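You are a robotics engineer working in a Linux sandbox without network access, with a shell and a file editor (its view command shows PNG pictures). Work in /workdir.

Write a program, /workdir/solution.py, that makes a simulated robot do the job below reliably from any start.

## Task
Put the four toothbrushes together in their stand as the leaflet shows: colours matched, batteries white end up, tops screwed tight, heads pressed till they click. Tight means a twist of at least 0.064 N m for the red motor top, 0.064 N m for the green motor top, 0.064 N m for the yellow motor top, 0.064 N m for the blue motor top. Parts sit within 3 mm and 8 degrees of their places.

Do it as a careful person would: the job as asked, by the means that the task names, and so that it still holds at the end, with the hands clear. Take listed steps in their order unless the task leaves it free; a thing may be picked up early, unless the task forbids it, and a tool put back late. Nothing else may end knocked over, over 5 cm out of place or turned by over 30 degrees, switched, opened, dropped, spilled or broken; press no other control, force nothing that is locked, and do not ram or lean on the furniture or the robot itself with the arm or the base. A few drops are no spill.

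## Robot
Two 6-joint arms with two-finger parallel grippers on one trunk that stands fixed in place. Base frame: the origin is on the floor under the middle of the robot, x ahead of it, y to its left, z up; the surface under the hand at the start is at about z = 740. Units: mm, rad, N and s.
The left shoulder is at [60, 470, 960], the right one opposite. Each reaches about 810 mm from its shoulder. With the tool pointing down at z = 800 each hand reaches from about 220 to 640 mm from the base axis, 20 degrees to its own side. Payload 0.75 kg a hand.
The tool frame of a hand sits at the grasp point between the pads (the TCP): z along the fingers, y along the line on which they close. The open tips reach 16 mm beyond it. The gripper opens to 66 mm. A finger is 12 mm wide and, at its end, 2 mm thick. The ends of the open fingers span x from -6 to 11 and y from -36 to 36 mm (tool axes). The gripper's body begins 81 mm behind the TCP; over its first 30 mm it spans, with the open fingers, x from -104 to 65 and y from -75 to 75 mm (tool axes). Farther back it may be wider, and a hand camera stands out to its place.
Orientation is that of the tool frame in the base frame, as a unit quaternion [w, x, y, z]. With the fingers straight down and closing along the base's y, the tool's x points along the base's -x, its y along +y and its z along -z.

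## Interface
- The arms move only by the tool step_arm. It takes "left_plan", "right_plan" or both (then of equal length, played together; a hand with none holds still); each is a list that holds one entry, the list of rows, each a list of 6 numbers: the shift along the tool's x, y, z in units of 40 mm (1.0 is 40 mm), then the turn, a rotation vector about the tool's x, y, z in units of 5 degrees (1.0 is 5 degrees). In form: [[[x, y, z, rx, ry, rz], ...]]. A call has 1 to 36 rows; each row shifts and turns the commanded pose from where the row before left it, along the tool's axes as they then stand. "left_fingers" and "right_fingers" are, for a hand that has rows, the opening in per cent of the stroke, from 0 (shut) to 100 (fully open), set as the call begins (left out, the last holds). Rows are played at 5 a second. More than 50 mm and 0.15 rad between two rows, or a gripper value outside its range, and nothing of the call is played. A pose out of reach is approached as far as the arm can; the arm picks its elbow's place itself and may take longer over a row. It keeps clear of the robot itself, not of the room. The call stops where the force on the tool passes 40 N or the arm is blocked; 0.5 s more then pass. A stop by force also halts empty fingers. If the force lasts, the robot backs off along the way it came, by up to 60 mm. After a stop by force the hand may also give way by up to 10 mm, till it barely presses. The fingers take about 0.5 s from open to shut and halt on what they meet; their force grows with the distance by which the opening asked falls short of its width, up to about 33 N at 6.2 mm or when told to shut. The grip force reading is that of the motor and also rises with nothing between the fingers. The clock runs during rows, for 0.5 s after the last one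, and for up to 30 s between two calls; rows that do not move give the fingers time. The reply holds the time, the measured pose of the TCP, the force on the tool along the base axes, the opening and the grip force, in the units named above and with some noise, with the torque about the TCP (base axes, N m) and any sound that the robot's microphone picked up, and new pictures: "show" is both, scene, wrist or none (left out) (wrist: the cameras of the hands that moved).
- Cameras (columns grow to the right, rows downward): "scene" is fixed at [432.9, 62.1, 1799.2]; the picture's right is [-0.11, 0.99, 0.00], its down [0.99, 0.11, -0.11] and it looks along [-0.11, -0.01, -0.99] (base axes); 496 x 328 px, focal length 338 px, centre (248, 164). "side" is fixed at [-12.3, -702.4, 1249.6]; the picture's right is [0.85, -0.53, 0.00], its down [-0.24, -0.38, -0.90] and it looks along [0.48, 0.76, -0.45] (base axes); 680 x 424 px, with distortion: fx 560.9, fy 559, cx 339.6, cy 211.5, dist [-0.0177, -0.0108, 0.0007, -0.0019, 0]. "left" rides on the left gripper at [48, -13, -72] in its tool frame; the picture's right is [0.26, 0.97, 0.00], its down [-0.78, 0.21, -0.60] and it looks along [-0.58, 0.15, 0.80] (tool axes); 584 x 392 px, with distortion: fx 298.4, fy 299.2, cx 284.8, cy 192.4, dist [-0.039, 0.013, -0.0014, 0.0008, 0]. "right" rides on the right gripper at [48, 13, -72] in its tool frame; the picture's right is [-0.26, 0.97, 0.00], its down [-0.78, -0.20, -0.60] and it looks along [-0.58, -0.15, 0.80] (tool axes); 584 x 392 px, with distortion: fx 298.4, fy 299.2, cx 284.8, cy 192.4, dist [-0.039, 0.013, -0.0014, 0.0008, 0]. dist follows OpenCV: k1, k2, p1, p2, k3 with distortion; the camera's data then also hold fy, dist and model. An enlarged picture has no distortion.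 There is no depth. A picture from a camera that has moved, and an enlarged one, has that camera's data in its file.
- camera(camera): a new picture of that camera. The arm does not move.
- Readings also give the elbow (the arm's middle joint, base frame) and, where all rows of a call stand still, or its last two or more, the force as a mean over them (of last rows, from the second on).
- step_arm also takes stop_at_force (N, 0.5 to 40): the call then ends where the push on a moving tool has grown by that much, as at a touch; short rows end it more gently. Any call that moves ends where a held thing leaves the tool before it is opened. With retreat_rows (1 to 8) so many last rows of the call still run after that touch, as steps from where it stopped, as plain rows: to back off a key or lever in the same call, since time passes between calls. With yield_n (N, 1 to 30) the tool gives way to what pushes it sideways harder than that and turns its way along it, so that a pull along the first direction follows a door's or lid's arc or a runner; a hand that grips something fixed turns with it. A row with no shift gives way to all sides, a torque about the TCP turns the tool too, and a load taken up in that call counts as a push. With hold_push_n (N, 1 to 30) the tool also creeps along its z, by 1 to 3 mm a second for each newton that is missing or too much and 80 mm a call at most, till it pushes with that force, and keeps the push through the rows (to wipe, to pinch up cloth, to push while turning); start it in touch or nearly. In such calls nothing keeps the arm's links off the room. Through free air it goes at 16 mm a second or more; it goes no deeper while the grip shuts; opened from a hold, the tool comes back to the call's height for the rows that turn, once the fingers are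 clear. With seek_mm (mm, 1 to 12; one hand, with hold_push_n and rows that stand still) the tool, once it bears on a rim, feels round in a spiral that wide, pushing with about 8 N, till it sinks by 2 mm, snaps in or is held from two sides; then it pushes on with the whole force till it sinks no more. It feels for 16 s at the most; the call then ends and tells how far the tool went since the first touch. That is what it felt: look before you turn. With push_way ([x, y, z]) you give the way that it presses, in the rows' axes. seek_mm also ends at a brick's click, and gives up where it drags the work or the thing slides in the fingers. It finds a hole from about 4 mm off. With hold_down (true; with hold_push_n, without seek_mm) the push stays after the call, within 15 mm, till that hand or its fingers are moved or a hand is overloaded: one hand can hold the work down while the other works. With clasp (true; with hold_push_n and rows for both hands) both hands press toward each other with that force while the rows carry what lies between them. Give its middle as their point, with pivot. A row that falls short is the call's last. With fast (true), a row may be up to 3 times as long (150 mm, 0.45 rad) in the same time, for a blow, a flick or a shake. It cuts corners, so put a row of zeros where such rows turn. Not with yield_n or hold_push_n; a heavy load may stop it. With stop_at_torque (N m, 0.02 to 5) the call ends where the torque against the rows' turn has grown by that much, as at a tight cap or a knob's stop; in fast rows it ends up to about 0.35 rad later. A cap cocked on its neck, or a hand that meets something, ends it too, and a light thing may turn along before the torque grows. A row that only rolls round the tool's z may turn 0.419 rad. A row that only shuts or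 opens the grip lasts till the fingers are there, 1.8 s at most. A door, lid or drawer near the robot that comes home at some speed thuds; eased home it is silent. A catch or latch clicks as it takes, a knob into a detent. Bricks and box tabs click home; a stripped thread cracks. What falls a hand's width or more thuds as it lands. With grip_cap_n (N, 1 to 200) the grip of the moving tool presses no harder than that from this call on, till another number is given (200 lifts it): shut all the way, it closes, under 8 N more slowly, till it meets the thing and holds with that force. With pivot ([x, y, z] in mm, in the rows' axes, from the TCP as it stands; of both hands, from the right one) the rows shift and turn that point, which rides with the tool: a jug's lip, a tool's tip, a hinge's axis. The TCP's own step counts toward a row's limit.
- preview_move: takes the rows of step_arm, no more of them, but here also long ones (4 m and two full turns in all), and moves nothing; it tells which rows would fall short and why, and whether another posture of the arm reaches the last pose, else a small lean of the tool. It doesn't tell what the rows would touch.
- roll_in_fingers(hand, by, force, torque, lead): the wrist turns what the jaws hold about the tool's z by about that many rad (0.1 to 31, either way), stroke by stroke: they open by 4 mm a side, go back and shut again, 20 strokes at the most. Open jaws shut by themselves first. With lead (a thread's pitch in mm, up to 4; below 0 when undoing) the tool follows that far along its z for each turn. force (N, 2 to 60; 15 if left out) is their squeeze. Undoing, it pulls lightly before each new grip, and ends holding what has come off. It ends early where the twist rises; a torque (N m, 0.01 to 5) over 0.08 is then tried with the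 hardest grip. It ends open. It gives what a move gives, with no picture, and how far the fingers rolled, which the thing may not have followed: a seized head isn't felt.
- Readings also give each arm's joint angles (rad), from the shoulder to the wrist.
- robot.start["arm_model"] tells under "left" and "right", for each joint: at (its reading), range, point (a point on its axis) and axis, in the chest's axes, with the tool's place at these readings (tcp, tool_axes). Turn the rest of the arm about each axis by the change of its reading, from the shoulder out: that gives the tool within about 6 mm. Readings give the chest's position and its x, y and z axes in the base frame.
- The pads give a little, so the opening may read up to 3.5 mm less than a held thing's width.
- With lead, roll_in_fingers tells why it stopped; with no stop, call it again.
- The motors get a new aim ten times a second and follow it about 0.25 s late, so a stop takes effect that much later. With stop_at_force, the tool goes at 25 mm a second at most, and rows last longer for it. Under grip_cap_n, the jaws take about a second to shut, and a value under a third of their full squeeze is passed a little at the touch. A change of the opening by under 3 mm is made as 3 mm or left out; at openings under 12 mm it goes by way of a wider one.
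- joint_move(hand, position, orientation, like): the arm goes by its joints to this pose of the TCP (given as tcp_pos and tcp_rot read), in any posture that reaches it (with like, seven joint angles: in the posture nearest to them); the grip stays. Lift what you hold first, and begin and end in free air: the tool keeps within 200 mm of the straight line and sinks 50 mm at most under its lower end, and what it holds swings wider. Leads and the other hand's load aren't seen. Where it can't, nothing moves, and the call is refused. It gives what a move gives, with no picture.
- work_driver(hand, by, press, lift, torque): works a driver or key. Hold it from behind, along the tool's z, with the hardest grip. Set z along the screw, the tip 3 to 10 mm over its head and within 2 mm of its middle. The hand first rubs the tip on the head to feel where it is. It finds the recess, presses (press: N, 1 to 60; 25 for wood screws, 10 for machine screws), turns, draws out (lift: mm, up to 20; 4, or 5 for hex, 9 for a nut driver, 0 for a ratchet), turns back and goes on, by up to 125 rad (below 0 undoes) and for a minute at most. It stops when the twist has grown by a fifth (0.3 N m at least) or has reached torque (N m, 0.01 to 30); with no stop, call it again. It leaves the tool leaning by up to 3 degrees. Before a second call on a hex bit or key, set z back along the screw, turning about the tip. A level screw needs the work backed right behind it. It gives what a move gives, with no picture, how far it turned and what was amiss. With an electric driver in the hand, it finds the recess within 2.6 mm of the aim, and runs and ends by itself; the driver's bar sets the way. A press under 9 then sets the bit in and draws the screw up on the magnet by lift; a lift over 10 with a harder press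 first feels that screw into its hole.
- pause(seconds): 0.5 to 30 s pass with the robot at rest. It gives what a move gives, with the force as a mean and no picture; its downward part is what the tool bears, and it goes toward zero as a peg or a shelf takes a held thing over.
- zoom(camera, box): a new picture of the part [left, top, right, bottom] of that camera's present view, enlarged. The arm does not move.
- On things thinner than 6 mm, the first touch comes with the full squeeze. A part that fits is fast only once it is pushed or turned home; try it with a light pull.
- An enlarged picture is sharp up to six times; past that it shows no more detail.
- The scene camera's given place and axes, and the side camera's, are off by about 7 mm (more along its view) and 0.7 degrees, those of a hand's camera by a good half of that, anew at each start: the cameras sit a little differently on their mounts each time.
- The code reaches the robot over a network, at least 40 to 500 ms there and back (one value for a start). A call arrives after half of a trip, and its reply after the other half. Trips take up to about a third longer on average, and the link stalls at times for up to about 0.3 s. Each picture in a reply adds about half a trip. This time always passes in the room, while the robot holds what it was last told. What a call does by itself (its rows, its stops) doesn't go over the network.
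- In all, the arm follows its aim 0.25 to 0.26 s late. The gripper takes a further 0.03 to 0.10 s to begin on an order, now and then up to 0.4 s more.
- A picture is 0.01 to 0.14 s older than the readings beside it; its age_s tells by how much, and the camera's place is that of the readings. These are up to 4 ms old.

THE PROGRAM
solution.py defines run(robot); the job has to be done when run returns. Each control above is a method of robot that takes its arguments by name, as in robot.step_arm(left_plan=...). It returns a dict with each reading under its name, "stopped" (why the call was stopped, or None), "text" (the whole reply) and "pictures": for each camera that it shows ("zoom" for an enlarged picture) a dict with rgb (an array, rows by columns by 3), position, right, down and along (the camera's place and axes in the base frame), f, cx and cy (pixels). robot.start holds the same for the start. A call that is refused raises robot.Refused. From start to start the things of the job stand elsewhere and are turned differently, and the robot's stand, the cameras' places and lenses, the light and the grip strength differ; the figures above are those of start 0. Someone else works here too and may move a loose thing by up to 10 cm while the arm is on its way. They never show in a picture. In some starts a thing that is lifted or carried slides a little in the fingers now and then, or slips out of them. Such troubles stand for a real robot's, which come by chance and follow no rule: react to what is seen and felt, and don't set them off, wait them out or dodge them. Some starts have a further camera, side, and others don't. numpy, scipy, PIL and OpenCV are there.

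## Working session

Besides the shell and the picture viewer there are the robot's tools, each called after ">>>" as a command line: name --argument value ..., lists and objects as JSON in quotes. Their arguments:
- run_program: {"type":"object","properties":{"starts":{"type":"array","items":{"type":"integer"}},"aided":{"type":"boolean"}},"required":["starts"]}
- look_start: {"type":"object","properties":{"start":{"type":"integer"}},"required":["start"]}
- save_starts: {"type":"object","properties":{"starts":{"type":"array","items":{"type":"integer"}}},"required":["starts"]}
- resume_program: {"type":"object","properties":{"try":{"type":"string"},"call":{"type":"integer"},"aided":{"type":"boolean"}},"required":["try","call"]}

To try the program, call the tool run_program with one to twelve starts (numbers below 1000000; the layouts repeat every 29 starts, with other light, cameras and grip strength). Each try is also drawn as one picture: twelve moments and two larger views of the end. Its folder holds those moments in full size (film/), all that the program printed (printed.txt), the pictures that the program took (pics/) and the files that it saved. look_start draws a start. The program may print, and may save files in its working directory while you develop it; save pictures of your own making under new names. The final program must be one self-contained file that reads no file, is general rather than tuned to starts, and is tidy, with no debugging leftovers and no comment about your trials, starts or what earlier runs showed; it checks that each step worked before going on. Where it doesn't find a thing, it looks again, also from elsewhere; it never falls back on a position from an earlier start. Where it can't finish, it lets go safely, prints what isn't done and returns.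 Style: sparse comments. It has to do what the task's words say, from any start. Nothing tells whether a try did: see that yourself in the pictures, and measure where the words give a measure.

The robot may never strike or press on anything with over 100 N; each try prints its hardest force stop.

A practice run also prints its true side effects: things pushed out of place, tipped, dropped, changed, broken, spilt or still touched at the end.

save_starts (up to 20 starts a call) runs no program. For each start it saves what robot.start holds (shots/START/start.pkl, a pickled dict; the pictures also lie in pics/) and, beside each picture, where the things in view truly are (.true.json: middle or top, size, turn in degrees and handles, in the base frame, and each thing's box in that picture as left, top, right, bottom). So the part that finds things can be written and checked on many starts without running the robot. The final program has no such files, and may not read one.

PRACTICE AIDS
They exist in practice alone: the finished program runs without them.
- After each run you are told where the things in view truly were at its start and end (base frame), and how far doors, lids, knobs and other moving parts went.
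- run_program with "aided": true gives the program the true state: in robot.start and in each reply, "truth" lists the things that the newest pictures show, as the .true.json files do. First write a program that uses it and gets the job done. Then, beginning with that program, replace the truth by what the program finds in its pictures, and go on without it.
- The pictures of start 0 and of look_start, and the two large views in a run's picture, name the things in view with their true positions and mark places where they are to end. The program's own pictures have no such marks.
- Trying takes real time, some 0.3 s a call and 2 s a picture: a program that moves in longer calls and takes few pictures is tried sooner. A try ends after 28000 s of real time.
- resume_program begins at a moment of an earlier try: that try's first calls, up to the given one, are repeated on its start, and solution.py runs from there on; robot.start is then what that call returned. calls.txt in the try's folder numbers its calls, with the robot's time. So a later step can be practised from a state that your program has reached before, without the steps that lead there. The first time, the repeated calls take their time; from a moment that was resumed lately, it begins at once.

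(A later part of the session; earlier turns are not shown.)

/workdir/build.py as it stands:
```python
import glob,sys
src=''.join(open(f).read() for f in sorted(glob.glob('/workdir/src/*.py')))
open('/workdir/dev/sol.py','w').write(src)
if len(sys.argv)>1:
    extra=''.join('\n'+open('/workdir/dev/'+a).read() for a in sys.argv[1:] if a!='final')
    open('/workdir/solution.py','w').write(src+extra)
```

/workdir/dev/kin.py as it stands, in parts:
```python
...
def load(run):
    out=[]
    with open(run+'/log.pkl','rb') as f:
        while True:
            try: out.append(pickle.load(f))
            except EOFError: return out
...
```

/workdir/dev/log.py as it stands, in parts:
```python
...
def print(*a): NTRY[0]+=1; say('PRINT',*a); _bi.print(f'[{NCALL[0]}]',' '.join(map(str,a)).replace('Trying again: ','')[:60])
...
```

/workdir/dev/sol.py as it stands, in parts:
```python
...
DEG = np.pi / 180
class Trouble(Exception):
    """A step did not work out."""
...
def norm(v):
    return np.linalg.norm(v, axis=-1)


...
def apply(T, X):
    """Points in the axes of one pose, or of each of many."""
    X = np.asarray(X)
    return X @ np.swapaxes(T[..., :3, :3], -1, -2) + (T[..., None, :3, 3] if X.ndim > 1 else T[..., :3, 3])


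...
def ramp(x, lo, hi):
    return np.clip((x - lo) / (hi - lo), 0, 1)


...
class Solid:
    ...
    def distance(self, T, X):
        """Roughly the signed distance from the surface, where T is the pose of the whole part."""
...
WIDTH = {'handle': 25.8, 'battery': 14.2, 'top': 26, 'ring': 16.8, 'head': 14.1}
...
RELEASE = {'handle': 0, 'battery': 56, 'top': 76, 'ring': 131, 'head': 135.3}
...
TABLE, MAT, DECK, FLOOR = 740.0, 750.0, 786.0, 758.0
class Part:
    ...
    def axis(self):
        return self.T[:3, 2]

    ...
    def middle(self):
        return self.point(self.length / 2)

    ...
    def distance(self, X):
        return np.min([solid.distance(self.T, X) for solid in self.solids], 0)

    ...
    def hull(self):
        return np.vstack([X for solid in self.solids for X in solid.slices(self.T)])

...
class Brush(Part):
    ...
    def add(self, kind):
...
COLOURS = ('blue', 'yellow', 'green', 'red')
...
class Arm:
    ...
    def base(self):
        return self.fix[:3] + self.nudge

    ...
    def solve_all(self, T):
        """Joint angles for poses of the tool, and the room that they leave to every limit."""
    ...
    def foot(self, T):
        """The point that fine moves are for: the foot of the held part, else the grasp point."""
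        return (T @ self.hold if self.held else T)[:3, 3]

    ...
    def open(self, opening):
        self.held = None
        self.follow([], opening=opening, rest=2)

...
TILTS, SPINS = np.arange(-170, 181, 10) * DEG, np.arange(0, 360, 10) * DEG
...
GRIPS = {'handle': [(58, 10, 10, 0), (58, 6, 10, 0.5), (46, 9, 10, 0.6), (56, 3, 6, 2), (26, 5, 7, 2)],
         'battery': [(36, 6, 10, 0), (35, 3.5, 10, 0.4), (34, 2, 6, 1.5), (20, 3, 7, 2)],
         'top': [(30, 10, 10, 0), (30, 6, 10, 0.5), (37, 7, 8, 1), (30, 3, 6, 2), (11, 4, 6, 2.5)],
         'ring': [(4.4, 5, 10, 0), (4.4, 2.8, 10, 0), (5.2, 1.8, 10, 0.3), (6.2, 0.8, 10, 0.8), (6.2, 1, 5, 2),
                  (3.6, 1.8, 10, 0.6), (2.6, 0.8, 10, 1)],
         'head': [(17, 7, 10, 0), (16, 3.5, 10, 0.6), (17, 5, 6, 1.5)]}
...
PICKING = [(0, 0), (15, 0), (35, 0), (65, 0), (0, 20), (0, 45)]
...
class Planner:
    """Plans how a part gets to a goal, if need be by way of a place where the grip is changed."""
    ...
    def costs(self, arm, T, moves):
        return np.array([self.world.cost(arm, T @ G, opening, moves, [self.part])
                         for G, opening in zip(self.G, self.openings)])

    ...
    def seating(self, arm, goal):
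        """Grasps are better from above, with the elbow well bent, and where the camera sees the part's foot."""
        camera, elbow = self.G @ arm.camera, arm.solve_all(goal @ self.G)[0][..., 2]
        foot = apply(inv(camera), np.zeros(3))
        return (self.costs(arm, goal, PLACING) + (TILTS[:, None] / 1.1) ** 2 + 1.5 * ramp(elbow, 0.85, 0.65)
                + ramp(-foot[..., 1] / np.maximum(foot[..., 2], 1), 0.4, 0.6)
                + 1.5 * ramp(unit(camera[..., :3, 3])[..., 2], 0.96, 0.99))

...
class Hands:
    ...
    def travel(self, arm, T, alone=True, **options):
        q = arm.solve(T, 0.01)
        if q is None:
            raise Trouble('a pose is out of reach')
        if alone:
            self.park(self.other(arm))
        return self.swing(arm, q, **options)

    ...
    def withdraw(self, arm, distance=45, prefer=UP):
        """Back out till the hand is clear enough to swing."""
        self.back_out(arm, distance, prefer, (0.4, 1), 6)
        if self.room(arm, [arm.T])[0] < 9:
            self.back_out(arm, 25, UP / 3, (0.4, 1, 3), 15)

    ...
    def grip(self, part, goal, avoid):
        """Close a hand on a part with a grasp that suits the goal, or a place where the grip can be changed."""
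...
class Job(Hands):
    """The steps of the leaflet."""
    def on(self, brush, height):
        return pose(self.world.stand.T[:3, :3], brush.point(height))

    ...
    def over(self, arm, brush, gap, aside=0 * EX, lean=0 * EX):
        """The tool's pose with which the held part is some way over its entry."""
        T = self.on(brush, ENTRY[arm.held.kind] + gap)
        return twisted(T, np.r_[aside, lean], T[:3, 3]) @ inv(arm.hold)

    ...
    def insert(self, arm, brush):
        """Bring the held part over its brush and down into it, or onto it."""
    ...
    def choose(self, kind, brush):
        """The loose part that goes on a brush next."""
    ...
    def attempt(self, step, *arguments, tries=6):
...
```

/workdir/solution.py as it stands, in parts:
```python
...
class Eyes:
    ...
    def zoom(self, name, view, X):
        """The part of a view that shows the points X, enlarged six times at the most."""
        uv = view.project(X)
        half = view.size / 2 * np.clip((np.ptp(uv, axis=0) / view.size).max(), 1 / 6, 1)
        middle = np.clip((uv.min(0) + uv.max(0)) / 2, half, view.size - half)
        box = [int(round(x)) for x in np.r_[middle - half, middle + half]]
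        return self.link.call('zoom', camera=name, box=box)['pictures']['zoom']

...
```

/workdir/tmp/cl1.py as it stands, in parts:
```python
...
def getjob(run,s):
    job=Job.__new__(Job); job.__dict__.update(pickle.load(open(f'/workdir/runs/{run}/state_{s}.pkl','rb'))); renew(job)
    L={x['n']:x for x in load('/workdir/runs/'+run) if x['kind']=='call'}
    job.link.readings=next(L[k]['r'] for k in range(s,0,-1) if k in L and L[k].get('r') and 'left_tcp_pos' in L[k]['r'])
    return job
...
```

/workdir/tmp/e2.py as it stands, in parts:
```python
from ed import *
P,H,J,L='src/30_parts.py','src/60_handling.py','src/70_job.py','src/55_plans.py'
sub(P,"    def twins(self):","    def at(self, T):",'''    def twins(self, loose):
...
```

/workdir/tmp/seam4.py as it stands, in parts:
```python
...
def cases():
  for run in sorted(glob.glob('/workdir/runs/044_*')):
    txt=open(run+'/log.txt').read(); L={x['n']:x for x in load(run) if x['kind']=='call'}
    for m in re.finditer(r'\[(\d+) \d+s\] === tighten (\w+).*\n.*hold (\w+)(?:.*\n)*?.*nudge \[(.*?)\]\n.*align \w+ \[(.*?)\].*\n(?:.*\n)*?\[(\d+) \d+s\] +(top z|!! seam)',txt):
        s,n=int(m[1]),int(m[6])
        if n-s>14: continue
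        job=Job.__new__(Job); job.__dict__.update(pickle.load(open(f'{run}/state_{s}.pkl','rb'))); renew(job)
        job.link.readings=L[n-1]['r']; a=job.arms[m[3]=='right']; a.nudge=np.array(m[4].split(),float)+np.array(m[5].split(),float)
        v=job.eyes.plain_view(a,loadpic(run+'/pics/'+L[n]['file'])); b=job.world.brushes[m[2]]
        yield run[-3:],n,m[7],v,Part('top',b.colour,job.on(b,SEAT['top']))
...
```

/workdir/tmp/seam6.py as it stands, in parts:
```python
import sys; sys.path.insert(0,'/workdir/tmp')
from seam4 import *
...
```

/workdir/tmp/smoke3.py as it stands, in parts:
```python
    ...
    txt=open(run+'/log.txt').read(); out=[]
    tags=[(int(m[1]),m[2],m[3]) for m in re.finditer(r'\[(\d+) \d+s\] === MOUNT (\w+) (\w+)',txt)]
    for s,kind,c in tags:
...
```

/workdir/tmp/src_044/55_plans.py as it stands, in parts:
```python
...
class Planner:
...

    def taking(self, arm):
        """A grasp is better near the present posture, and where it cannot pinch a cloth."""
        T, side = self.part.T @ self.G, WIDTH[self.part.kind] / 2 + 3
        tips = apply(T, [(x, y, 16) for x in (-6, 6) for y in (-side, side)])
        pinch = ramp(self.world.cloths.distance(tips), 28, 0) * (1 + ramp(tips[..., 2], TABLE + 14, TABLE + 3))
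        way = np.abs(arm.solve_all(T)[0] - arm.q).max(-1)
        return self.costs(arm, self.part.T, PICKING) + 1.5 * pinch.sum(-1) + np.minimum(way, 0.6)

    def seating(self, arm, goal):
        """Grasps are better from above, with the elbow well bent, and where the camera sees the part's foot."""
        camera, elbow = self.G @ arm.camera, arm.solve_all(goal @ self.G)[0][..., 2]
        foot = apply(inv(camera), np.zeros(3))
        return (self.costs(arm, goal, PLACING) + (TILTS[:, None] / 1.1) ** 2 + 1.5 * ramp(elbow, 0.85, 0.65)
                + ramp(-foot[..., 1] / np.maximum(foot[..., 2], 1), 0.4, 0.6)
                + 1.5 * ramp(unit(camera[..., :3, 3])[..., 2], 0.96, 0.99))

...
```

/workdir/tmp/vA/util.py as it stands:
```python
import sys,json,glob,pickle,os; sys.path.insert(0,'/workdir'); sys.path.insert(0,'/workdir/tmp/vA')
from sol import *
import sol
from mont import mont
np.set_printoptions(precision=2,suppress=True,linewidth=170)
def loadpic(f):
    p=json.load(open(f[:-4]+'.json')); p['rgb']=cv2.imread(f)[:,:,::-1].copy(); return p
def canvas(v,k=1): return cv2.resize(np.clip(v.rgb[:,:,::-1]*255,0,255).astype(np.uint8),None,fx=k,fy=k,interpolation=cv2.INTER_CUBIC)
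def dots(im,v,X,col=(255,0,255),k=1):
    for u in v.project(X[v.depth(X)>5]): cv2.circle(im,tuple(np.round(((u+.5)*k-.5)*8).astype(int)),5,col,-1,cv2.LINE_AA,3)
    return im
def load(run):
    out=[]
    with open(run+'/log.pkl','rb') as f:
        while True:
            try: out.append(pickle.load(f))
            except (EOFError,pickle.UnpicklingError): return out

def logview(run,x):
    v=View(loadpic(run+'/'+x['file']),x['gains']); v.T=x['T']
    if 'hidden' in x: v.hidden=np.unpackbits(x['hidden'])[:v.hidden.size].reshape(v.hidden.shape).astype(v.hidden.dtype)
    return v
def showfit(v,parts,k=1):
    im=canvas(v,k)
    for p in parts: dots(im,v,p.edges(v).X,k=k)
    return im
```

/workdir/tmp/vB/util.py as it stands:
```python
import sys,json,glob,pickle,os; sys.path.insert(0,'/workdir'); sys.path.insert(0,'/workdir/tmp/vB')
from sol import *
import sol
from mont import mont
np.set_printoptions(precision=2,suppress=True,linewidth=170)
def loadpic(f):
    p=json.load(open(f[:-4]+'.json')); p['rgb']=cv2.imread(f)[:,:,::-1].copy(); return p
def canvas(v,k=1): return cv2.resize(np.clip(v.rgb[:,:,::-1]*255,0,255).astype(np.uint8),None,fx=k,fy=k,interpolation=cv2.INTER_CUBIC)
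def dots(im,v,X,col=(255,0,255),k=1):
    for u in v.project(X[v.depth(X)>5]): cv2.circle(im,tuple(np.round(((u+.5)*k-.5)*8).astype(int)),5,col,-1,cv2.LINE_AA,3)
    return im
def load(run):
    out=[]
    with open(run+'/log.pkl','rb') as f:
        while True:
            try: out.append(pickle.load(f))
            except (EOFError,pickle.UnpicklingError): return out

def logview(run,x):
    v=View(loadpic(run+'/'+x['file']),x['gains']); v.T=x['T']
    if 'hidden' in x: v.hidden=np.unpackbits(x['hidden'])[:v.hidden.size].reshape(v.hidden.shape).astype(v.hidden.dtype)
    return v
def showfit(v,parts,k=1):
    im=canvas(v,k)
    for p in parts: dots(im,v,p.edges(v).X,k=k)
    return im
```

```bash
cd /workdir && export OMP_NUM_THREADS=1 OPENBLAS_NUM_THREADS=1 && cat > tmp/cl2.py <<'EOF'
import sys; sys.path.insert(0,'/workdir/tmp')
from cl1 import *
import re
OPTS=[(28,1.5),(36,3),(36,4),(28,3)]
for run in sorted(glob.glob('/workdir/runs/04[1-4]_*'))[int(sys.argv[1])::2]:
    if not os.path.exists(run+'/log.txt'): continue
    name=run.split('/')[-1]; done=set()
    for m in re.finditer(r'\[(\d+) \d+s\] === MOUNT (\w+) (\w+)',open(run+'/log.txt').read()):
        if (m[2],m[3]) in done or not os.path.exists(f'{run}/state_{m[1]}.pkl'): continue
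        done.add((m[2],m[3]))
        st=pickle.load(open(f'{run}/state_{m[1]}.pkl','rb')); w=st['world']; b=w.brushes[m[3]]
        ps=[p for p in w.parts if p.kind==m[2] and p.colour not in set(COLOURS)-{b.colour}]
        if not ps or w.cloths is None: continue
        side=np.sign(b.foot[1]-w.stand.T[1,3]); i=w.parts.index(max(ps,key=lambda p:side*p.middle[1]))
        if w.cloths.distance(w.parts[i].hull()).min()>36: continue
        job=getjob(name,int(m[1])); w=job.world; p=w.parts[i]; a=job.arms[int(p.middle[1]<0)]
        pl=Planner(w,job.arms,p); goal=job.on(w.brushes[m[3]],RELEASE[p.kind])
        se=pl.seating(a,goal); base=pl.costs(a,p.T,PICKING); T=p.T@pl.G; sd=WIDTH[p.kind]/2+3
        tips=apply(T,[(x,y,16) for x in (-6,6) for y in (-sd,sd)]); d=w.cloths.distance(tips); out=[]
        for far,k in OPTS:
            tk=base+k*(ramp(d,far,0)*(1+ramp(tips[...,2],TABLE+14,TABLE+3))).sum(-1)
            tot=(tk+pl.own).min(-1)+se.min(-1); g=np.unravel_index(tot.argmin(),tot.shape); s=(tk+pl.own)[g].argmin()
            out.append(f"{GRIPS[p.kind][g[0]][:2]} t{TILTS[g[1]]/DEG:.0f} d{d[g][s].min():.0f} b{base[g][s]:.1f} c{tot.min():.0f}")
        print(name[-3:],int(name.split('start')[1])%29,p,'ax%.1f'%p.axis[2],' | '.join(out),flush=True)
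EOF
(python3 tmp/cl2.py 0 > tmp/o0.txt 2>&1 & python3 tmp/cl2.py 1 > tmp/o1.txt 2>&1; wait); cat tmp/o0.txt tmp/o1.txt | sort -k2,2n | cut -c1-200
```

```text
174 0 green handle ax1.0 (58, 10) t10 d40 b1.0 c2 | (58, 10) t10 d40 b1.0 c2 | (58, 10) t10 d40 b1.0 c2 | (58, 10) t10 d40 b1.0 c2
175 1 red handle ax0.0 (56, 3) t-60 d8 b2.9 c9 | (56, 3) t-60 d8 b2.9 c11 | (56, 3) t-60 d8 b2.9 c13 | (56, 3) t-60 d8 b2.9 c11
175 1 red top ax0.0 (30, 6) t-70 d52 b1.6 c5 | (30, 6) t-70 d52 b1.6 c5 | (30, 6) t-70 d52 b1.6 c5 | (30, 6) t-70 d52 b1.6 c5
176 2 red top ax0.0 (30, 10) t-80 d57 b2.1 c6 | (30, 10) t-80 d57 b2.1 c6 | (30, 10) t-80 d57 b2.1 c6 | (30, 10) t-80 d57 b2.1 c6
177 3 green top ax0.0 (30, 10) t80 d64 b1.4 c5 | (30, 10) t80 d64 b1.4 c5 | (30, 10) t80 d64 b1.4 c5 | (30, 10) t80 d64 b1.4 c5
178 4 red handle ax1.0 (58, 10) t0 d33 b1.0 c2 | (58, 10) t0 d36 b1.0 c2 | (58, 10) t0 d36 b1.0 c2 | (58, 10) t0 d33 b1.0 c2
179 5 red top ax0.0 (11, 4) t70 d18 b3.8 c11 | (11, 4) t70 d18 b3.8 c13 | (11, 4) t70 d18 b3.8 c14 | (11, 4) t70 d18 b3.8 c12
153 8 red top ax0.0 (37, 7) t-80 d11 b5.4 c12 | (11, 4) t100 d24 b3.3 c14 | (11, 4) t100 d24 b3.3 c14 | (11, 4) t100 d24 b3.3 c13
182 8 red top ax0.0 (30, 3) t90 d16 b3.2 c11 | (11, 4) t100 d30 b3.1 c13 | (11, 4) t100 d30 b3.1 c13 | (11, 4) t100 d30 b3.1 c12
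155 10 green top ax-0.0 (30, 6) t-80 d0 b5.3 c13 | (11, 4) t-70 d11 b5.7 c16 | (11, 4) t-70 d11 b5.7 c17 | (11, 4) t-70 d11 b5.7 c15
184 10 green top ax0.0 (30, 3) t-80 d0 b4.1 c12 | (30, 3) t-80 d0 b4.1 c16 | (11, 4) t70 d14 b5.2 c17 | (11, 4) t70 d14 b5.2 c14
156 11 blue top ax0.0 (30, 6) t-50 d84 b1.6 c4 | (30, 6) t-50 d84 b1.6 c4 | (30, 6) t-50 d84 b1.6 c4 | (30, 6) t-50 d84 b1.6 c4
156 11 green handle ax0.0 (58, 6) t-60 d8 b3.3 c9 | (56, 3) t-60 d11 b2.7 c11 | (56, 3) t-60 d11 b2.7 c13 | (56, 3) t-60 d11 b2.7 c11
156 11 yellow top ax0.0 (30, 6) t-60 d64 b1.7 c5 | (30, 6) t-60 d64 b1.7 c5 | (30, 6) t-60 d64 b1.7 c5 | (30, 6) t-60 d64 b1.7 c5
185 11 blue top ax0.0 (30, 6) t-50 d84 b1.6 c4 | (30, 6) t-50 d84 b1.6 c4 | (30, 6) t-50 d84 b1.6 c4 | (30, 6) t-50 d84 b1.6 c4
185 11 green handle ax-0.0 (56, 3) t-60 d8 b3.4 c10 | (56, 3) t-60 d8 b3.4 c13 | (56, 3) t-60 d8 b3.4 c14 | (56, 3) t-60 d8 b3.4 c12
185 11 yellow top ax0.0 (30, 10) t-60 d64 b1.9 c5 | (30, 10) t-60 d64 b1.9 c5 | (30, 10) t-60 d64 b1.9 c5 | (30, 10) t-60 d64 b1.9 c5
158 13 red top ax0.0 (30, 10) t90 d51 b2.2 c7 | (30, 10) t90 d51 b2.2 c7 | (30, 10) t90 d51 b2.2 c7 | (30, 10) t90 d51 b2.2 c7
187 13 red top ax-0.0 (30, 10) t90 d51 b2.0 c7 | (30, 10) t90 d51 b2.0 c7 | (30, 10) t90 d51 b2.0 c7 | (30, 10) t90 d51 b2.0 c7
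159 14 yellow top ax-0.0 (30, 6) t-70 d56 b1.6 c5 | (30, 6) t-70 d56 b1.6 c5 | (30, 6) t-70 d56 b1.6 c5 | (30, 6) t-70 d56 b1.6 c5
161 16 green handle ax-0.0 (56, 3) t-60 d0 b4.1 c12 | (56, 3) t-60 d0 b4.1 c16 | (56, 3) t-60 d0 b4.1 c19 | (56, 3) t-60 d0 b4.1 c15
161 16 green top ax0.0 (30, 6) t100 d33 b3.6 c10 | (30, 6) t100 d33 b3.6 c10 | (30, 6) t100 d33 b3.6 c10 | (30, 6) t100 d33 b3.6 c10
161 16 red top ax0.1 (37, 7) t-70 d18 b1.5 c6 | (37, 7) t-70 d18 b2.1 c9 | (37, 7) t-70 d18 b2.1 c10 | (37, 7) t-70 d18 b1.5 c7
162 17 red handle ax1.0 (58, 10) t10 d28 b1.0 c2 | (58, 10) t10 d28 b1.0 c3 | (58, 10) t10 d28 b1.0 c4 | (58, 10) t10 d28 b1.0 c2
162 17 red top ax0.0 (30, 6) t90 d18 b2.1 c8 | (11, 4) t90 d36 b2.5 c10 | (11, 4) t90 d36 b2.5 c10 | (30, 6) t90 d18 b2.1 c9
163 18 yellow handle ax-0.0 (58, 10) t-170 d18 binf cinf | (58, 10) t-170 d18 binf cinf | (58, 10) t-170 d18 binf cinf | (58, 10) t-170 d18 binf cinf
164 19 green top ax0.0 (30, 6) t-80 d54 b1.5 c6 | (30, 6) t-80 d54 b1.5 c6 | (30, 6) t-80 d54 b1.5 c6 | (30, 6) t-80 d54 b1.5 c6
164 19 yellow top ax0.0 (30, 10) t-60 d64 b1.8 c5 | (30, 10) t-60 d64 b1.8 c5 | (30, 10) t-60 d64 b1.8 c5 | (30, 10) t-60 d64 b1.8 c5
166 21 green handle ax1.0 (58, 10) t20 d39 b1.7 c4 | (58, 10) t20 d39 b1.7 c4 | (58, 10) t20 d39 b1.7 c4 | (58, 10) t20 d39 b1.7 c4
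167 22 green handle ax1.0 (58, 10) t20 d8 b3.7 c7 | (58, 10) t20 d8 b3.7 c11 | (58, 10) t20 d8 b3.7 c12 | (58, 10) t20 d8 b3.7 c9
167 22 red top ax-0.2 (30, 6) t100 d46 b3.4 c9 | (30, 6) t100 d46 b3.4 c9 | (30, 6) t100 d46 b3.4 c9 | (30, 6) t100 d46 b3.4 c9
168 23 green handle ax1.0 (58, 10) t20 d27 b1.7 c3 | (58, 10) t20 d27 b1.7 c4 | (58, 10) t20 d27 b1.7 c4 | (58, 10) t20 d27 b1.7 c3
168 23 red top ax0.0 (30, 3) t50 d11 b8.0 c15 | (30, 3) t50 d11 b8.0 c18 | (30, 3) t-80 d14 b7.4 c20 | (30, 3) t50 d11 b8.0 c17
169 24 red top ax0.0 (30, 3) t-80 d0 b4.2 c13 | (11, 4) t-70 d8 b5.4 c18 | (11, 4) t-70 d8 b5.4 c19 | (30, 3) t-80 d0 b4.2 c16
170 25 blue handle ax0.0 (56, 3) t90 d36 b13.5 c36 | (56, 3) t90 d36 b13.5 c36 | (56, 3) t90 d36 b13.5 c36 | (56, 3) t90 d36 b13.5 c36
171 26 red top ax0.0 (30, 6) t100 d33 b1.8 c8 | (30, 6) t100 d33 b1.8 c8 | (30, 6) t100 d33 b1.8 c8 | (30, 6) t100 d33 b1.8 c8
172 27 red top ax0.0 (30, 10) t90 d40 b1.8 c6 | (30, 10) t90 d40 b1.8 c6 | (30, 10) t90 d40 b1.8 c6 | (30, 10) t90 d40 b1.8 c6
172 27 yellow top ax-0.0 (30, 6) t70 d43 b1.8 c6 | (30, 6) t70 d43 b1.8 c6 | (30, 6) t70 d43 b1.8 c6 | (30, 6) t70 d43 b1.8 c6
173 28 red top ax0.1 (30, 6) t-60 d43 b1.6 c5 | (30, 6) t-60 d43 b1.6 c5 | (30, 6) t-60 d43 b1.6 c5 | (30, 6) t-60 d43 b1.6 c5
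```

```bash
cd /workdir && export OMP_NUM_THREADS=1 OPENBLAS_NUM_THREADS=1 && python3 - <<'EOF'
f='src/55_plans.py'; s=open(f).read()
old=s[s.index('    def taking(self, arm):'):s.index('    def seating(self')]
new='''    def pinching(self):
        """How likely the grasps are to catch a cloth. A part that lies aslant on one hides some of it."""
        part, cloths, side = self.part, self.world.cloths, WIDTH[self.part.kind] / 2 + 3
        tips = apply(part.T @ self.G, [(x, y, 16) for x in (-6, 6) for y in (-side, side)])
        risk = ramp(cloths.distance(tips), 28, 0)
        touching = part.hull()[cloths.distance(part.hull()) < 12]
        if len(touching) and 0.06 < abs(part.axis[2]) < 0.9:
            risk += 2 * ramp(norm(tips - touching.mean(0)), 50, 20)
        return (risk * (1 + ramp(tips[..., 2], TABLE + 14, TABLE + 3))).sum(-1)

    def taking(self, arm):
        """A grasp is better near the present posture, and where it cannot pinch a cloth."""
        way = np.abs(arm.solve_all(self.part.T @ self.G)[0] - arm.q).max(-1)
        return self.costs(arm, self.part.T, PICKING) + 1.5 * self.pinching() + np.minimum(way, 0.6)

'''
open(f,'w').write(s.replace(old,new))
EOF
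python3 build.py && python3 tmp/cl1.py | tail -5; grep -h "top .* open 34" runs/04[1-4]_*/log.txt | wc -l; grep -B1 -A6 "top .* open 34" runs/04[1-4]_*/log.txt | grep -E "closed" | cut -c1-120; tail -30 dev/log.py
```

```text
(30, 10, 10, 0) tilt -70 tot 19.75 take 16.61 base 1.95 seat 3.14 [ 0.25  0.25 -0.94]
(30, 6, 10, 0.5) tilt -60 tot 17.15 take 13.99 base 1.74 seat 2.66 [ 0.08  0.41 -0.91]
(37, 7, 8, 1) tilt -70 tot 14.36 take 10.35 base 1.5 seat 3.01 [ 0.09  0.24 -0.97]
(30, 3, 6, 2) tilt -60 tot 16.96 take 12.3 base 1.74 seat 2.66 [ 0.08  0.41 -0.91]
(11, 4, 6, 2.5) tilt -50 tot 28.58 take 23.07 base 3.25 seat 3.01 [ 0.2   0.56 -0.8 ]
14
runs/041_start153/log.txt-[364 875s]  closed 24.40 33.30
runs/043_start167/log.txt-[554 1394s]  closed 24.30 32.70
runs/044_start181/log.txt-[348 961s]  closed 24.30 33.20
runs/044_start187/log.txt-[437 1197s]  closed 24.60 33.60
    p=b.newcomer; say('glimpse',p,r is not None,p.point(0)-b.foot-SEAT[p.kind]*UP,log_rot(p.T[:3,:3])/DEG,shares(),near_truth(p)); keep('inspect',LAST['close'],[p,b])
_wrap(Job,'glimpse',lambda s,*a:shares(),_gl)
_wrap(Job,'inspect',None,lambda s,r,o,arm,b:say('inspect',b,r))
_wrap(Job,'straighten',lambda s,arm,g:say('straighten',(g[:3,3]-arm.held.point(0))[:2],tilt(arm.held)))
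_ch=chamfer
def chamfer(v,p):
    r=_ch(v,p); say('chamfer','%.3f'%r,'slant',round(angle(v.eye-p.middle,p.axis)/DEG),near_truth(p)); return r
_wrap(Job,'seam',lambda s,*a:shares(),lambda s,r,o,h,t:(say('top z',r,shares(),near_truth(t)),keep('topz',LAST['close'],[t])))
_wrap(Arm,'settle',lambda s,T,*a,**k:NCALL[0],lambda s,r,o,T,*a,**k:say('settle',s.foot(T)-s.foot(s.T),'n',NCALL[0]-o,'bend',s.q[2]-.19))
def _bd(s,r,T,force,path=(),rest=0,**k):
    say('bear',force,k.get('seek_mm',''),'moved',s.T[:3,3]-T[:3,3],*(['foot',s.held.point(0)-min((b.foot for b in JOB[0].world.brushes.values()),key=lambda f:norm(f-s.held.point(0)))] if s.held else []),'F',s.reading('wrist_force'),'Tq',s.reading('wrist_torque'))
_wrap(Arm,'bear_down',lambda s,*a,**k:s.T,_bd)
_wrap(Arm,'press',lambda s,*a:s.T,lambda s,r,T,*a:say('press',s.link.clicked,s.T[:3,3]-T[:3,3]))
_wrap(Arm,'close',None,lambda s,r,*a:say('closed',s.reading('gripper_width'),s.reading('grip_force')))
_pd=plan_draw
def plan_draw(*a,**k):
    way,lean=_pd(*a,**k); say('draw way',way,'lean',norm(lean)/DEG); return way,lean
_ps=plan_hold
def plan_hold(*a):
    h,G,s=_ps(*a); say('hold',h,gdesc(G),G[2,3],'turn',gdesc(s.poses[0]),s.sweep/DEG,s.cost); return h,G,s
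_run=run; _init=Job.__init__; RESUME=(open('/workdir/tmp/resume.txt').read().split() if _os.path.exists('/workdir/tmp/resume.txt') else None)
def run(robot):
    if robot.start['time_s']>0:
        def init(self,robot):
            self.__dict__.update(_pk.load(open(RESUME[0],'rb'))); self.link.robot,self.link.readings=robot,robot.start; NCALL[0]=int(RESUME[0].split('_')[-1][:-4])
            for b in self.world.brushes.values(): b.__dict__.setdefault('draws',[])
        Job.__init__=init; Job.calibrate=lambda s:[(setattr(s,'stale',False),s.attempt(s.mount,b.newcomer.kind,b,[])) for b in s.world.brushes.values() if b.newcomer]
    try: _run(robot)
    except Exception as e: say(_tb.format_exc()); _bi.print('CRASH',repr(e)[:100])
    finally: say('END wall',_time.time()-_t0,'cpu',_time.process_time())
```

```bash
cd /workdir && cat > dev/short.py <<'EOF'
def _short(self):
    B=self.world.brushes
    self.attempt(self.mount,'handle',B['green'],[])
    part=self.choose('top',B['red']); move=self.grip(part,self.on(B['red'],RELEASE['top']),[])
    self.withdraw(move.arm); self.travel(move.arm,self.over(move.arm,B['red'],40))
    raise Trouble('short test')
Job.assemble=_short; Job.report=lambda s:None
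EOF
python3 build.py log.py short.py
```

```text
(no output)
```

>>> run_program --starts '[190,132,161,74,103,45]' --aided true

```text
start 190: the program ran to its end; ended at 223 s after 74 calls; force stops 0; side effects: pj top was pushed out of place; tb top red is still touched; picture: runs/047_start190/film.png
truly, at the start (base frame, mm): red brush handle middle [638.0, 249.0, 780.0], turned -129.0 degrees; purple battery middle [382.0, 266.0, 775.0], turned 53.0 degrees; red name ring middle [375.0, 323.0, 754.0], turned -60.0 degrees; green brush handle middle [509.0, 388.0, 753.0], turned -177.0 degrees; purple battery middle [378.0, 54.0, 775.0], turned -103.0 degrees; green name ring middle [417.0, 244.0, 754.0], turned 0.0 degrees; yellow brush handle middle [513.0, -306.0, 790.0], turned 3.0 degrees; purple battery middle [469.0, -260.0, 775.0], turned 128.0 degrees; yellow name ring middle [399.0, -183.0, 754.0], turned 8.0 degrees; blue brush handle middle [572.0, -297.0, 790.0], turned -115.0 degrees; purple battery middle [343.0, -230.0, 765.0], turned -147.0 degrees; blue name ring middle [342.0, 70.0, 744.0], turned 26.0 degrees; red motor top middle [558.0, 347.0, 759.0], turned 159.0 degrees; white brush head middle [563.0, 183.0, 784.0], turned -90.0 degrees; green motor top middle [662.0, 332.0, 753.0], turned 58.0 degrees; white brush head middle [563.0, 243.0, 784.0], turned -90.0 degrees
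truly, at the end (base frame, mm): red brush handle middle [638.0, 249.0, 780.0], turned -129.0 degrees; purple battery middle [382.0, 266.0, 775.0], turned 53.0 degrees; red name ring middle [375.0, 323.0, 754.0], turned -60.0 degrees; green brush handle middle [483.0, 39.0, 798.0], turned 84.0 degrees; purple battery middle [378.0, 54.0, 775.0], turned -103.0 degrees; green name ring middle [417.0, 244.0, 754.0], turned 0.0 degrees; yellow brush handle middle [513.0, -306.0, 790.0], turned 3.0 degrees; purple battery middle [469.0, -260.0, 775.0], turned 128.0 degrees; yellow name ring middle [399.0, -183.0, 754.0], turned 8.0 degrees; blue brush handle middle [572.0, -297.0, 790.0], turned -115.0 degrees; purple battery middle [343.0, -230.0, 765.0], turned -147.0 degrees; blue name ring middle [342.0, 70.0, 744.0], turned 26.0 degrees; red motor top middle [249.0, 470.0, 1134.0], turned 82.0 degrees; white brush head middle [563.0, 183.0, 784.0], turned -90.0 degrees; green motor top middle [664.0, 331.0, 753.0], turned -29.0 degrees; white brush head middle [566.0, 239.0, 785.0], turned -75.0 degrees
[73] Stopped: short test.

start 132: the program ran to its end; ended at 232 s after 79 calls; force stops 0; side effects: pj top was pushed out of place; tb top red is still touched; picture: runs/047_start132/film.png
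truly, at the start (base frame, mm): red brush handle middle [638.0, 249.0, 780.0], turned -129.0 degrees; purple battery middle [382.0, 266.0, 775.0], turned 53.0 degrees; red name ring middle [375.0, 323.0, 754.0], turned -61.0 degrees; green brush handle middle [509.0, 388.0, 753.0], turned -177.0 degrees; purple battery middle [378.0, 54.0, 775.0], turned -104.0 degrees; green name ring middle [417.0, 244.0, 754.0], turned -1.0 degrees; yellow brush handle middle [513.0, -306.0, 790.0], turned 3.0 degrees; purple battery middle [469.0, -260.0, 775.0], turned 128.0 degrees; yellow name ring middle [399.0, -183.0, 754.0], turned 8.0 degrees; blue brush handle middle [572.0, -297.0, 790.0], turned -115.0 degrees; purple battery middle [343.0, -230.0, 765.0], turned -147.0 degrees; blue name ring middle [342.0, 70.0, 744.0], turned 26.0 degrees; red motor top middle [558.0, 346.0, 759.0], turned 159.0 degrees; white brush head middle [563.0, 183.0, 784.0], turned -90.0 degrees; green motor top middle [662.0, 332.0, 753.0], turned 58.0 degrees; white brush head middle [563.0, 243.0, 784.0], turned -90.0 degrees
truly, at the end (base frame, mm): red brush handle middle [638.0, 249.0, 780.0], turned -129.0 degrees; purple battery middle [382.0, 266.0, 775.0], turned 53.0 degrees; red name ring middle [375.0, 323.0, 754.0], turned -61.0 degrees; green brush handle middle [484.0, 39.0, 798.0], turned 89.0 degrees; purple battery middle [378.0, 54.0, 775.0], turned -104.0 degrees; green name ring middle [417.0, 244.0, 754.0], turned -1.0 degrees; yellow brush handle middle [513.0, -306.0, 790.0], turned 3.0 degrees; purple battery middle [469.0, -260.0, 775.0], turned 128.0 degrees; yellow name ring middle [399.0, -183.0, 754.0], turned 8.0 degrees; blue brush handle middle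 [572.0, -297.0, 790.0], turned -115.0 degrees; purple battery middle [343.0, -230.0, 765.0], turned -147.0 degrees; blue name ring middle [342.0, 70.0, 744.0], turned 26.0 degrees; red motor top middle [250.0, 470.0, 1134.0], turned 64.0 degrees; white brush head middle [564.0, 183.0, 784.0], turned -90.0 degrees; green motor top middle [662.0, 332.0, 753.0], turned 58.0 degrees; white brush head middle [564.0, 243.0, 784.0], turned -90.0 degrees
[78] Stopped: short test.

start 161: the program ran to its end; ended at 249 s after 77 calls; force stops 0; side effects: tb top red is still touched; picture: runs/047_start161/film.png
truly, at the start (base frame, mm): red brush handle middle [638.0, 249.0, 780.0], turned -129.0 degrees; purple battery middle [382.0, 266.0, 775.0], turned 53.0 degrees; red name ring middle [375.0, 323.0, 754.0], turned -61.0 degrees; green brush handle middle [509.0, 388.0, 753.0], turned -177.0 degrees; purple battery middle [378.0, 54.0, 775.0], turned -104.0 degrees; green name ring middle [417.0, 244.0, 754.0], turned -1.0 degrees; yellow brush handle middle [513.0, -306.0, 790.0], turned 3.0 degrees; purple battery middle [469.0, -260.0, 775.0], turned 128.0 degrees; yellow name ring middle [399.0, -183.0, 754.0], turned 8.0 degrees; blue brush handle middle [572.0, -297.0, 790.0], turned -115.0 degrees; purple battery middle [343.0, -230.0, 765.0], turned -147.0 degrees; blue name ring middle [342.0, 70.0, 744.0], turned 26.0 degrees; red motor top middle [558.0, 346.0, 759.0], turned 159.0 degrees; white brush head middle [563.0, 183.0, 784.0], turned -90.0 degrees; green motor top middle [662.0, 332.0, 753.0], turned 58.0 degrees; white brush head middle [563.0, 243.0, 784.0], turned -90.0 degrees
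truly, at the end (base frame, mm): red brush handle middle [638.0, 249.0, 780.0], turned -129.0 degrees; purple battery middle [382.0, 266.0, 775.0], turned 53.0 degrees; red name ring middle [375.0, 323.0, 754.0], turned -61.0 degrees; green brush handle middle [483.0, 38.0, 798.0], turned 104.0 degrees; purple battery middle [378.0, 54.0, 775.0], turned -104.0 degrees; green name ring middle [417.0, 244.0, 754.0], turned -1.0 degrees; yellow brush handle middle [513.0, -306.0, 790.0], turned 3.0 degrees; purple battery middle [469.0, -260.0, 775.0], turned 128.0 degrees; yellow name ring middle [399.0, -183.0, 754.0], turned 8.0 degrees; blue brush handle middle [572.0, -297.0, 790.0], turned -115.0 degrees; purple battery middle [343.0, -230.0, 765.0], turned -147.0 degrees; blue name ring middle [342.0, 70.0, 744.0], turned 26.0 degrees; red motor top middle [253.0, 469.0, 1133.0], turned 117.0 degrees; white brush head middle [564.0, 183.0, 784.0], turned -90.0 degrees; green motor top middle [662.0, 332.0, 753.0], turned 58.0 degrees; white brush head middle [564.0, 243.0, 784.0], turned -90.0 degrees
[76] Stopped: short test.

start 74: the program ran to its end; ended at 238 s after 80 calls; force stops 0; side effects: pj top was pushed out of place; tb top red is still touched; picture: runs/047_start74/film.png
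truly, at the start (base frame, mm): red brush handle middle [638.0, 249.0, 780.0], turned -129.0 degrees; purple battery middle [382.0, 266.0, 775.0], turned 53.0 degrees; red name ring middle [375.0, 323.0, 754.0], turned -61.0 degrees; green brush handle middle [509.0, 388.0, 753.0], turned -177.0 degrees; purple battery middle [378.0, 54.0, 775.0], turned -104.0 degrees; green name ring middle [417.0, 244.0, 754.0], turned -1.0 degrees; yellow brush handle middle [513.0, -306.0, 790.0], turned 3.0 degrees; purple battery middle [469.0, -260.0, 775.0], turned 128.0 degrees; yellow name ring middle [399.0, -183.0, 754.0], turned 8.0 degrees; blue brush handle middle [572.0, -297.0, 790.0], turned -115.0 degrees; purple battery middle [343.0, -230.0, 765.0], turned -147.0 degrees; blue name ring middle [342.0, 70.0, 744.0], turned 26.0 degrees; red motor top middle [558.0, 346.0, 759.0], turned 159.0 degrees; white brush head middle [563.0, 183.0, 784.0], turned -90.0 degrees; green motor top middle [662.0, 332.0, 753.0], turned 58.0 degrees; white brush head middle [563.0, 243.0, 784.0], turned -90.0 degrees
truly, at the end (base frame, mm): red brush handle middle [638.0, 249.0, 780.0], turned -129.0 degrees; purple battery middle [382.0, 266.0, 775.0], turned 53.0 degrees; red name ring middle [375.0, 323.0, 754.0], turned -61.0 degrees; green brush handle middle [483.0, 38.0, 798.0], turned 89.0 degrees; purple battery middle [378.0, 54.0, 775.0], turned -104.0 degrees; green name ring middle [417.0, 244.0, 754.0], turned -1.0 degrees; yellow brush handle middle [513.0, -306.0, 790.0], turned 3.0 degrees; purple battery middle [469.0, -260.0, 775.0], turned 128.0 degrees; yellow name ring middle [399.0, -183.0, 754.0], turned 8.0 degrees; blue brush handle middle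 [572.0, -297.0, 790.0], turned -115.0 degrees; purple battery middle [343.0, -230.0, 765.0], turned -147.0 degrees; blue name ring middle [342.0, 70.0, 744.0], turned 26.0 degrees; red motor top middle [250.0, 467.0, 1133.0], turned 80.0 degrees; white brush head middle [564.0, 183.0, 784.0], turned -90.0 degrees; green motor top middle [662.0, 332.0, 753.0], turned 58.0 degrees; white brush head middle [565.0, 238.0, 785.0], turned -77.0 degrees
[79] Stopped: short test.

start 103: the program ran to its end; ended at 233 s after 79 calls; force stops 0; side effects: pj top was pushed out of place; tb top red is still touched; picture: runs/047_start103/film.png
truly, at the start (base frame, mm): red brush handle middle [638.0, 249.0, 780.0], turned -129.0 degrees; purple battery middle [382.0, 266.0, 775.0], turned 53.0 degrees; red name ring middle [375.0, 323.0, 754.0], turned -60.0 degrees; green brush handle middle [509.0, 388.0, 753.0], turned -177.0 degrees; purple battery middle [378.0, 54.0, 775.0], turned -103.0 degrees; green name ring middle [417.0, 244.0, 754.0], turned 0.0 degrees; yellow brush handle middle [513.0, -306.0, 790.0], turned 3.0 degrees; purple battery middle [469.0, -260.0, 775.0], turned 128.0 degrees; yellow name ring middle [399.0, -183.0, 754.0], turned 8.0 degrees; blue brush handle middle [572.0, -297.0, 790.0], turned -115.0 degrees; purple battery middle [343.0, -230.0, 765.0], turned -147.0 degrees; blue name ring middle [342.0, 70.0, 744.0], turned 26.0 degrees; red motor top middle [558.0, 347.0, 759.0], turned 159.0 degrees; white brush head middle [563.0, 183.0, 784.0], turned -90.0 degrees; green motor top middle [662.0, 332.0, 753.0], turned 58.0 degrees; white brush head middle [563.0, 243.0, 784.0], turned -90.0 degrees
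truly, at the end (base frame, mm): red brush handle middle [638.0, 249.0, 780.0], turned -129.0 degrees; purple battery middle [382.0, 266.0, 775.0], turned 53.0 degrees; red name ring middle [375.0, 323.0, 754.0], turned -60.0 degrees; green brush handle middle [484.0, 38.0, 798.0], turned 103.0 degrees; purple battery middle [378.0, 54.0, 775.0], turned -103.0 degrees; green name ring middle [417.0, 244.0, 754.0], turned 0.0 degrees; yellow brush handle middle [513.0, -306.0, 790.0], turned 3.0 degrees; purple battery middle [469.0, -260.0, 775.0], turned 128.0 degrees; yellow name ring middle [399.0, -183.0, 754.0], turned 8.0 degrees; blue brush handle middle [572.0, -297.0, 790.0], turned -115.0 degrees; purple battery middle [343.0, -230.0, 765.0], turned -147.0 degrees; blue name ring middle [342.0, 70.0, 744.0], turned 26.0 degrees; red motor top middle [255.0, 470.0, 1132.0], turned 118.0 degrees; white brush head middle [563.0, 183.0, 784.0], turned -90.0 degrees; green motor top middle [662.0, 332.0, 753.0], turned 58.0 degrees; white brush head middle [565.0, 238.0, 785.0], turned -64.0 degrees
[78] Stopped: short test.

start 45: the program ran to its end; ended at 238 s after 80 calls; force stops 0; side effects: tb top red is still touched; picture: runs/047_start45/film.png
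truly, at the start (base frame, mm): red brush handle middle [638.0, 249.0, 780.0], turned -129.0 degrees; purple battery middle [382.0, 266.0, 775.0], turned 53.0 degrees; red name ring middle [375.0, 323.0, 754.0], turned -60.0 degrees; green brush handle middle [509.0, 388.0, 753.0], turned -177.0 degrees; purple battery middle [378.0, 54.0, 775.0], turned -103.0 degrees; green name ring middle [417.0, 244.0, 754.0], turned 0.0 degrees; yellow brush handle middle [513.0, -306.0, 790.0], turned 3.0 degrees; purple battery middle [469.0, -260.0, 775.0], turned 128.0 degrees; yellow name ring middle [399.0, -183.0, 754.0], turned 8.0 degrees; blue brush handle middle [572.0, -297.0, 790.0], turned -115.0 degrees; purple battery middle [343.0, -230.0, 765.0], turned -147.0 degrees; blue name ring middle [342.0, 70.0, 744.0], turned 26.0 degrees; red motor top middle [558.0, 347.0, 759.0], turned 159.0 degrees; white brush head middle [563.0, 183.0, 784.0], turned -90.0 degrees; green motor top middle [662.0, 332.0, 753.0], turned 58.0 degrees; white brush head middle [563.0, 243.0, 784.0], turned -90.0 degrees
truly, at the end (base frame, mm): red brush handle middle [638.0, 249.0, 780.0], turned -129.0 degrees; purple battery middle [382.0, 266.0, 775.0], turned 53.0 degrees; red name ring middle [375.0, 323.0, 754.0], turned -60.0 degrees; green brush handle middle [483.0, 39.0, 798.0], turned 104.0 degrees; purple battery middle [378.0, 54.0, 775.0], turned -103.0 degrees; green name ring middle [417.0, 244.0, 754.0], turned 0.0 degrees; yellow brush handle middle [513.0, -306.0, 790.0], turned 3.0 degrees; purple battery middle [469.0, -260.0, 775.0], turned 128.0 degrees; yellow name ring middle [399.0, -183.0, 754.0], turned 8.0 degrees; blue brush handle middle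 [572.0, -297.0, 790.0], turned -115.0 degrees; purple battery middle [343.0, -230.0, 765.0], turned -147.0 degrees; blue name ring middle [342.0, 70.0, 744.0], turned 26.0 degrees; red motor top middle [251.0, 469.0, 1133.0], turned 123.0 degrees; white brush head middle [563.0, 183.0, 784.0], turned -90.0 degrees; green motor top middle [662.0, 332.0, 753.0], turned 58.0 degrees; white brush head middle [563.0, 243.0, 784.0], turned -90.0 degrees
[79] Stopped: short test.
```

```bash
cd /workdir && cp tmp/final_045.py solution.py; for s in 190 132 161 74 103 45; do echo == $s; grep -E "plan red top|measure red top|closed" runs/047_start$s/log.txt | tail -4 | cut -c1-130; done; python3 - <<'EOF'
import cv2,numpy as np,glob
c=[]
for s in (190,132,161,74,103,45):
    fs=sorted(glob.glob(f'runs/047_start{s}/pics/*zoom.png'))
    c.append(cv2.resize(np.uint8(255*(cv2.imread(fs[-1])/255)**.7),(584,392)))
cv2.imwrite('tmp/m.png',np.vstack([np.hstack(c[:3]),np.hstack(c[3:])]))
EOF
tail -12 runs/047_start190/calls.txt
```

```text
== 190
[64 193s] plan red top left cost 16.15 take -70 give -70 open 34.00 tip s 34.61 
[67 205s] measure red top True moved [-3.   2.4  1.5] tilt 81 nudge [ 0.   0.  -0.4] [0.27, 0.82, 0.24, 0.1, 0.18, 0.11, 0.78, 0.0
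[67 205s] plan red top left cost 15.16 take -60 give -60 open 34.00 tip s 33.50 
[71 213s] closed 24.20 32.70
== 132
[66 199s] plan red top left cost 9.40 take -70 give -70 open 34.00 tip s 34.61 
[69 210s] measure red top True moved [-3.4 -7.1  5.4] tilt 81 nudge [ 0.   0.  -0.1] [0.11, 0.62, 0.11, 0.14, 0.16, 0.1, 0.78, 0.3
[69 210s] plan red top left cost 15.47 take -60 give -60 open 34.00 tip s 33.50 
[75 220s] closed 24.40 33.10
== 161
[67 215s] plan red top left cost 7.48 take -70 give -70 open 34.00 tip s 34.61 
[70 228s] measure red top True moved [-2.8 -5.3  5.3] tilt 81 nudge [0. 0. 0.] [0.75, 0.2, 0.06, 0.25, 0.26, 0.16, 0.77, 0.11] TRU
[70 228s] plan red top left cost 14.70 take -70 give -70 open 34.00 tip s 34.61 
[74 237s] closed 24.50 24.30
== 74
[67 204s] plan red top left cost 15.25 take -70 give -70 open 34.00 tip s 34.61 
[70 216s] measure red top True moved [-3.2  4.   1.2] tilt 81 nudge [ 0.   0.  -0.4] [0.34, 0.8, 0.37, 0.07, 0.13, 0.15, 0.75, 0.0
[70 216s] plan red top left cost 14.55 take -60 give -60 open 34.00 tip s 33.50 
[77 227s] closed 24.40 32.20
== 103
[66 197s] plan red top left cost 15.12 take -70 give -70 open 34.00 tip s 34.61 
[70 212s] measure red top True moved [ 0.3 -0.5  1.1] tilt 81 nudge [ 0.   0.  -0.3] [0.83, 0.32, 0.25, 0.24, 0.25, 0.17, 0.82, 0.
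[70 212s] plan red top left cost 13.61 take -70 give -70 open 34.00 tip s 34.61 
[75 221s] closed 24.20 33.30
== 45
[65 204s] plan red top left cost 16.72 take -70 give -70 open 34.00 tip s 34.61 
[68 215s] measure red top True moved [-4.  -0.4  4.4] tilt 80 nudge [ 0.   0.  -0.2] [0.8, 0.35, 0.14, 0.05, 0.14, 0.14, 0.8, 0.09
[68 215s] plan red top left cost 12.81 take -70 give -70 open 34.00 tip s 34.61 
[76 226s] closed 24.40 28.50
63 193.0 s step_arm
64 193.0 s zoom
65 200.0 s step_arm
66 204.6 s step_arm
67 205.4 s zoom
68 208.4 s step_arm
69 210.0 s step_arm
70 211.3 s step_arm
71 212.7 s step_arm
72 214.2 s step_arm
73 218.4 s step_arm
74 223.4 s step_arm
```

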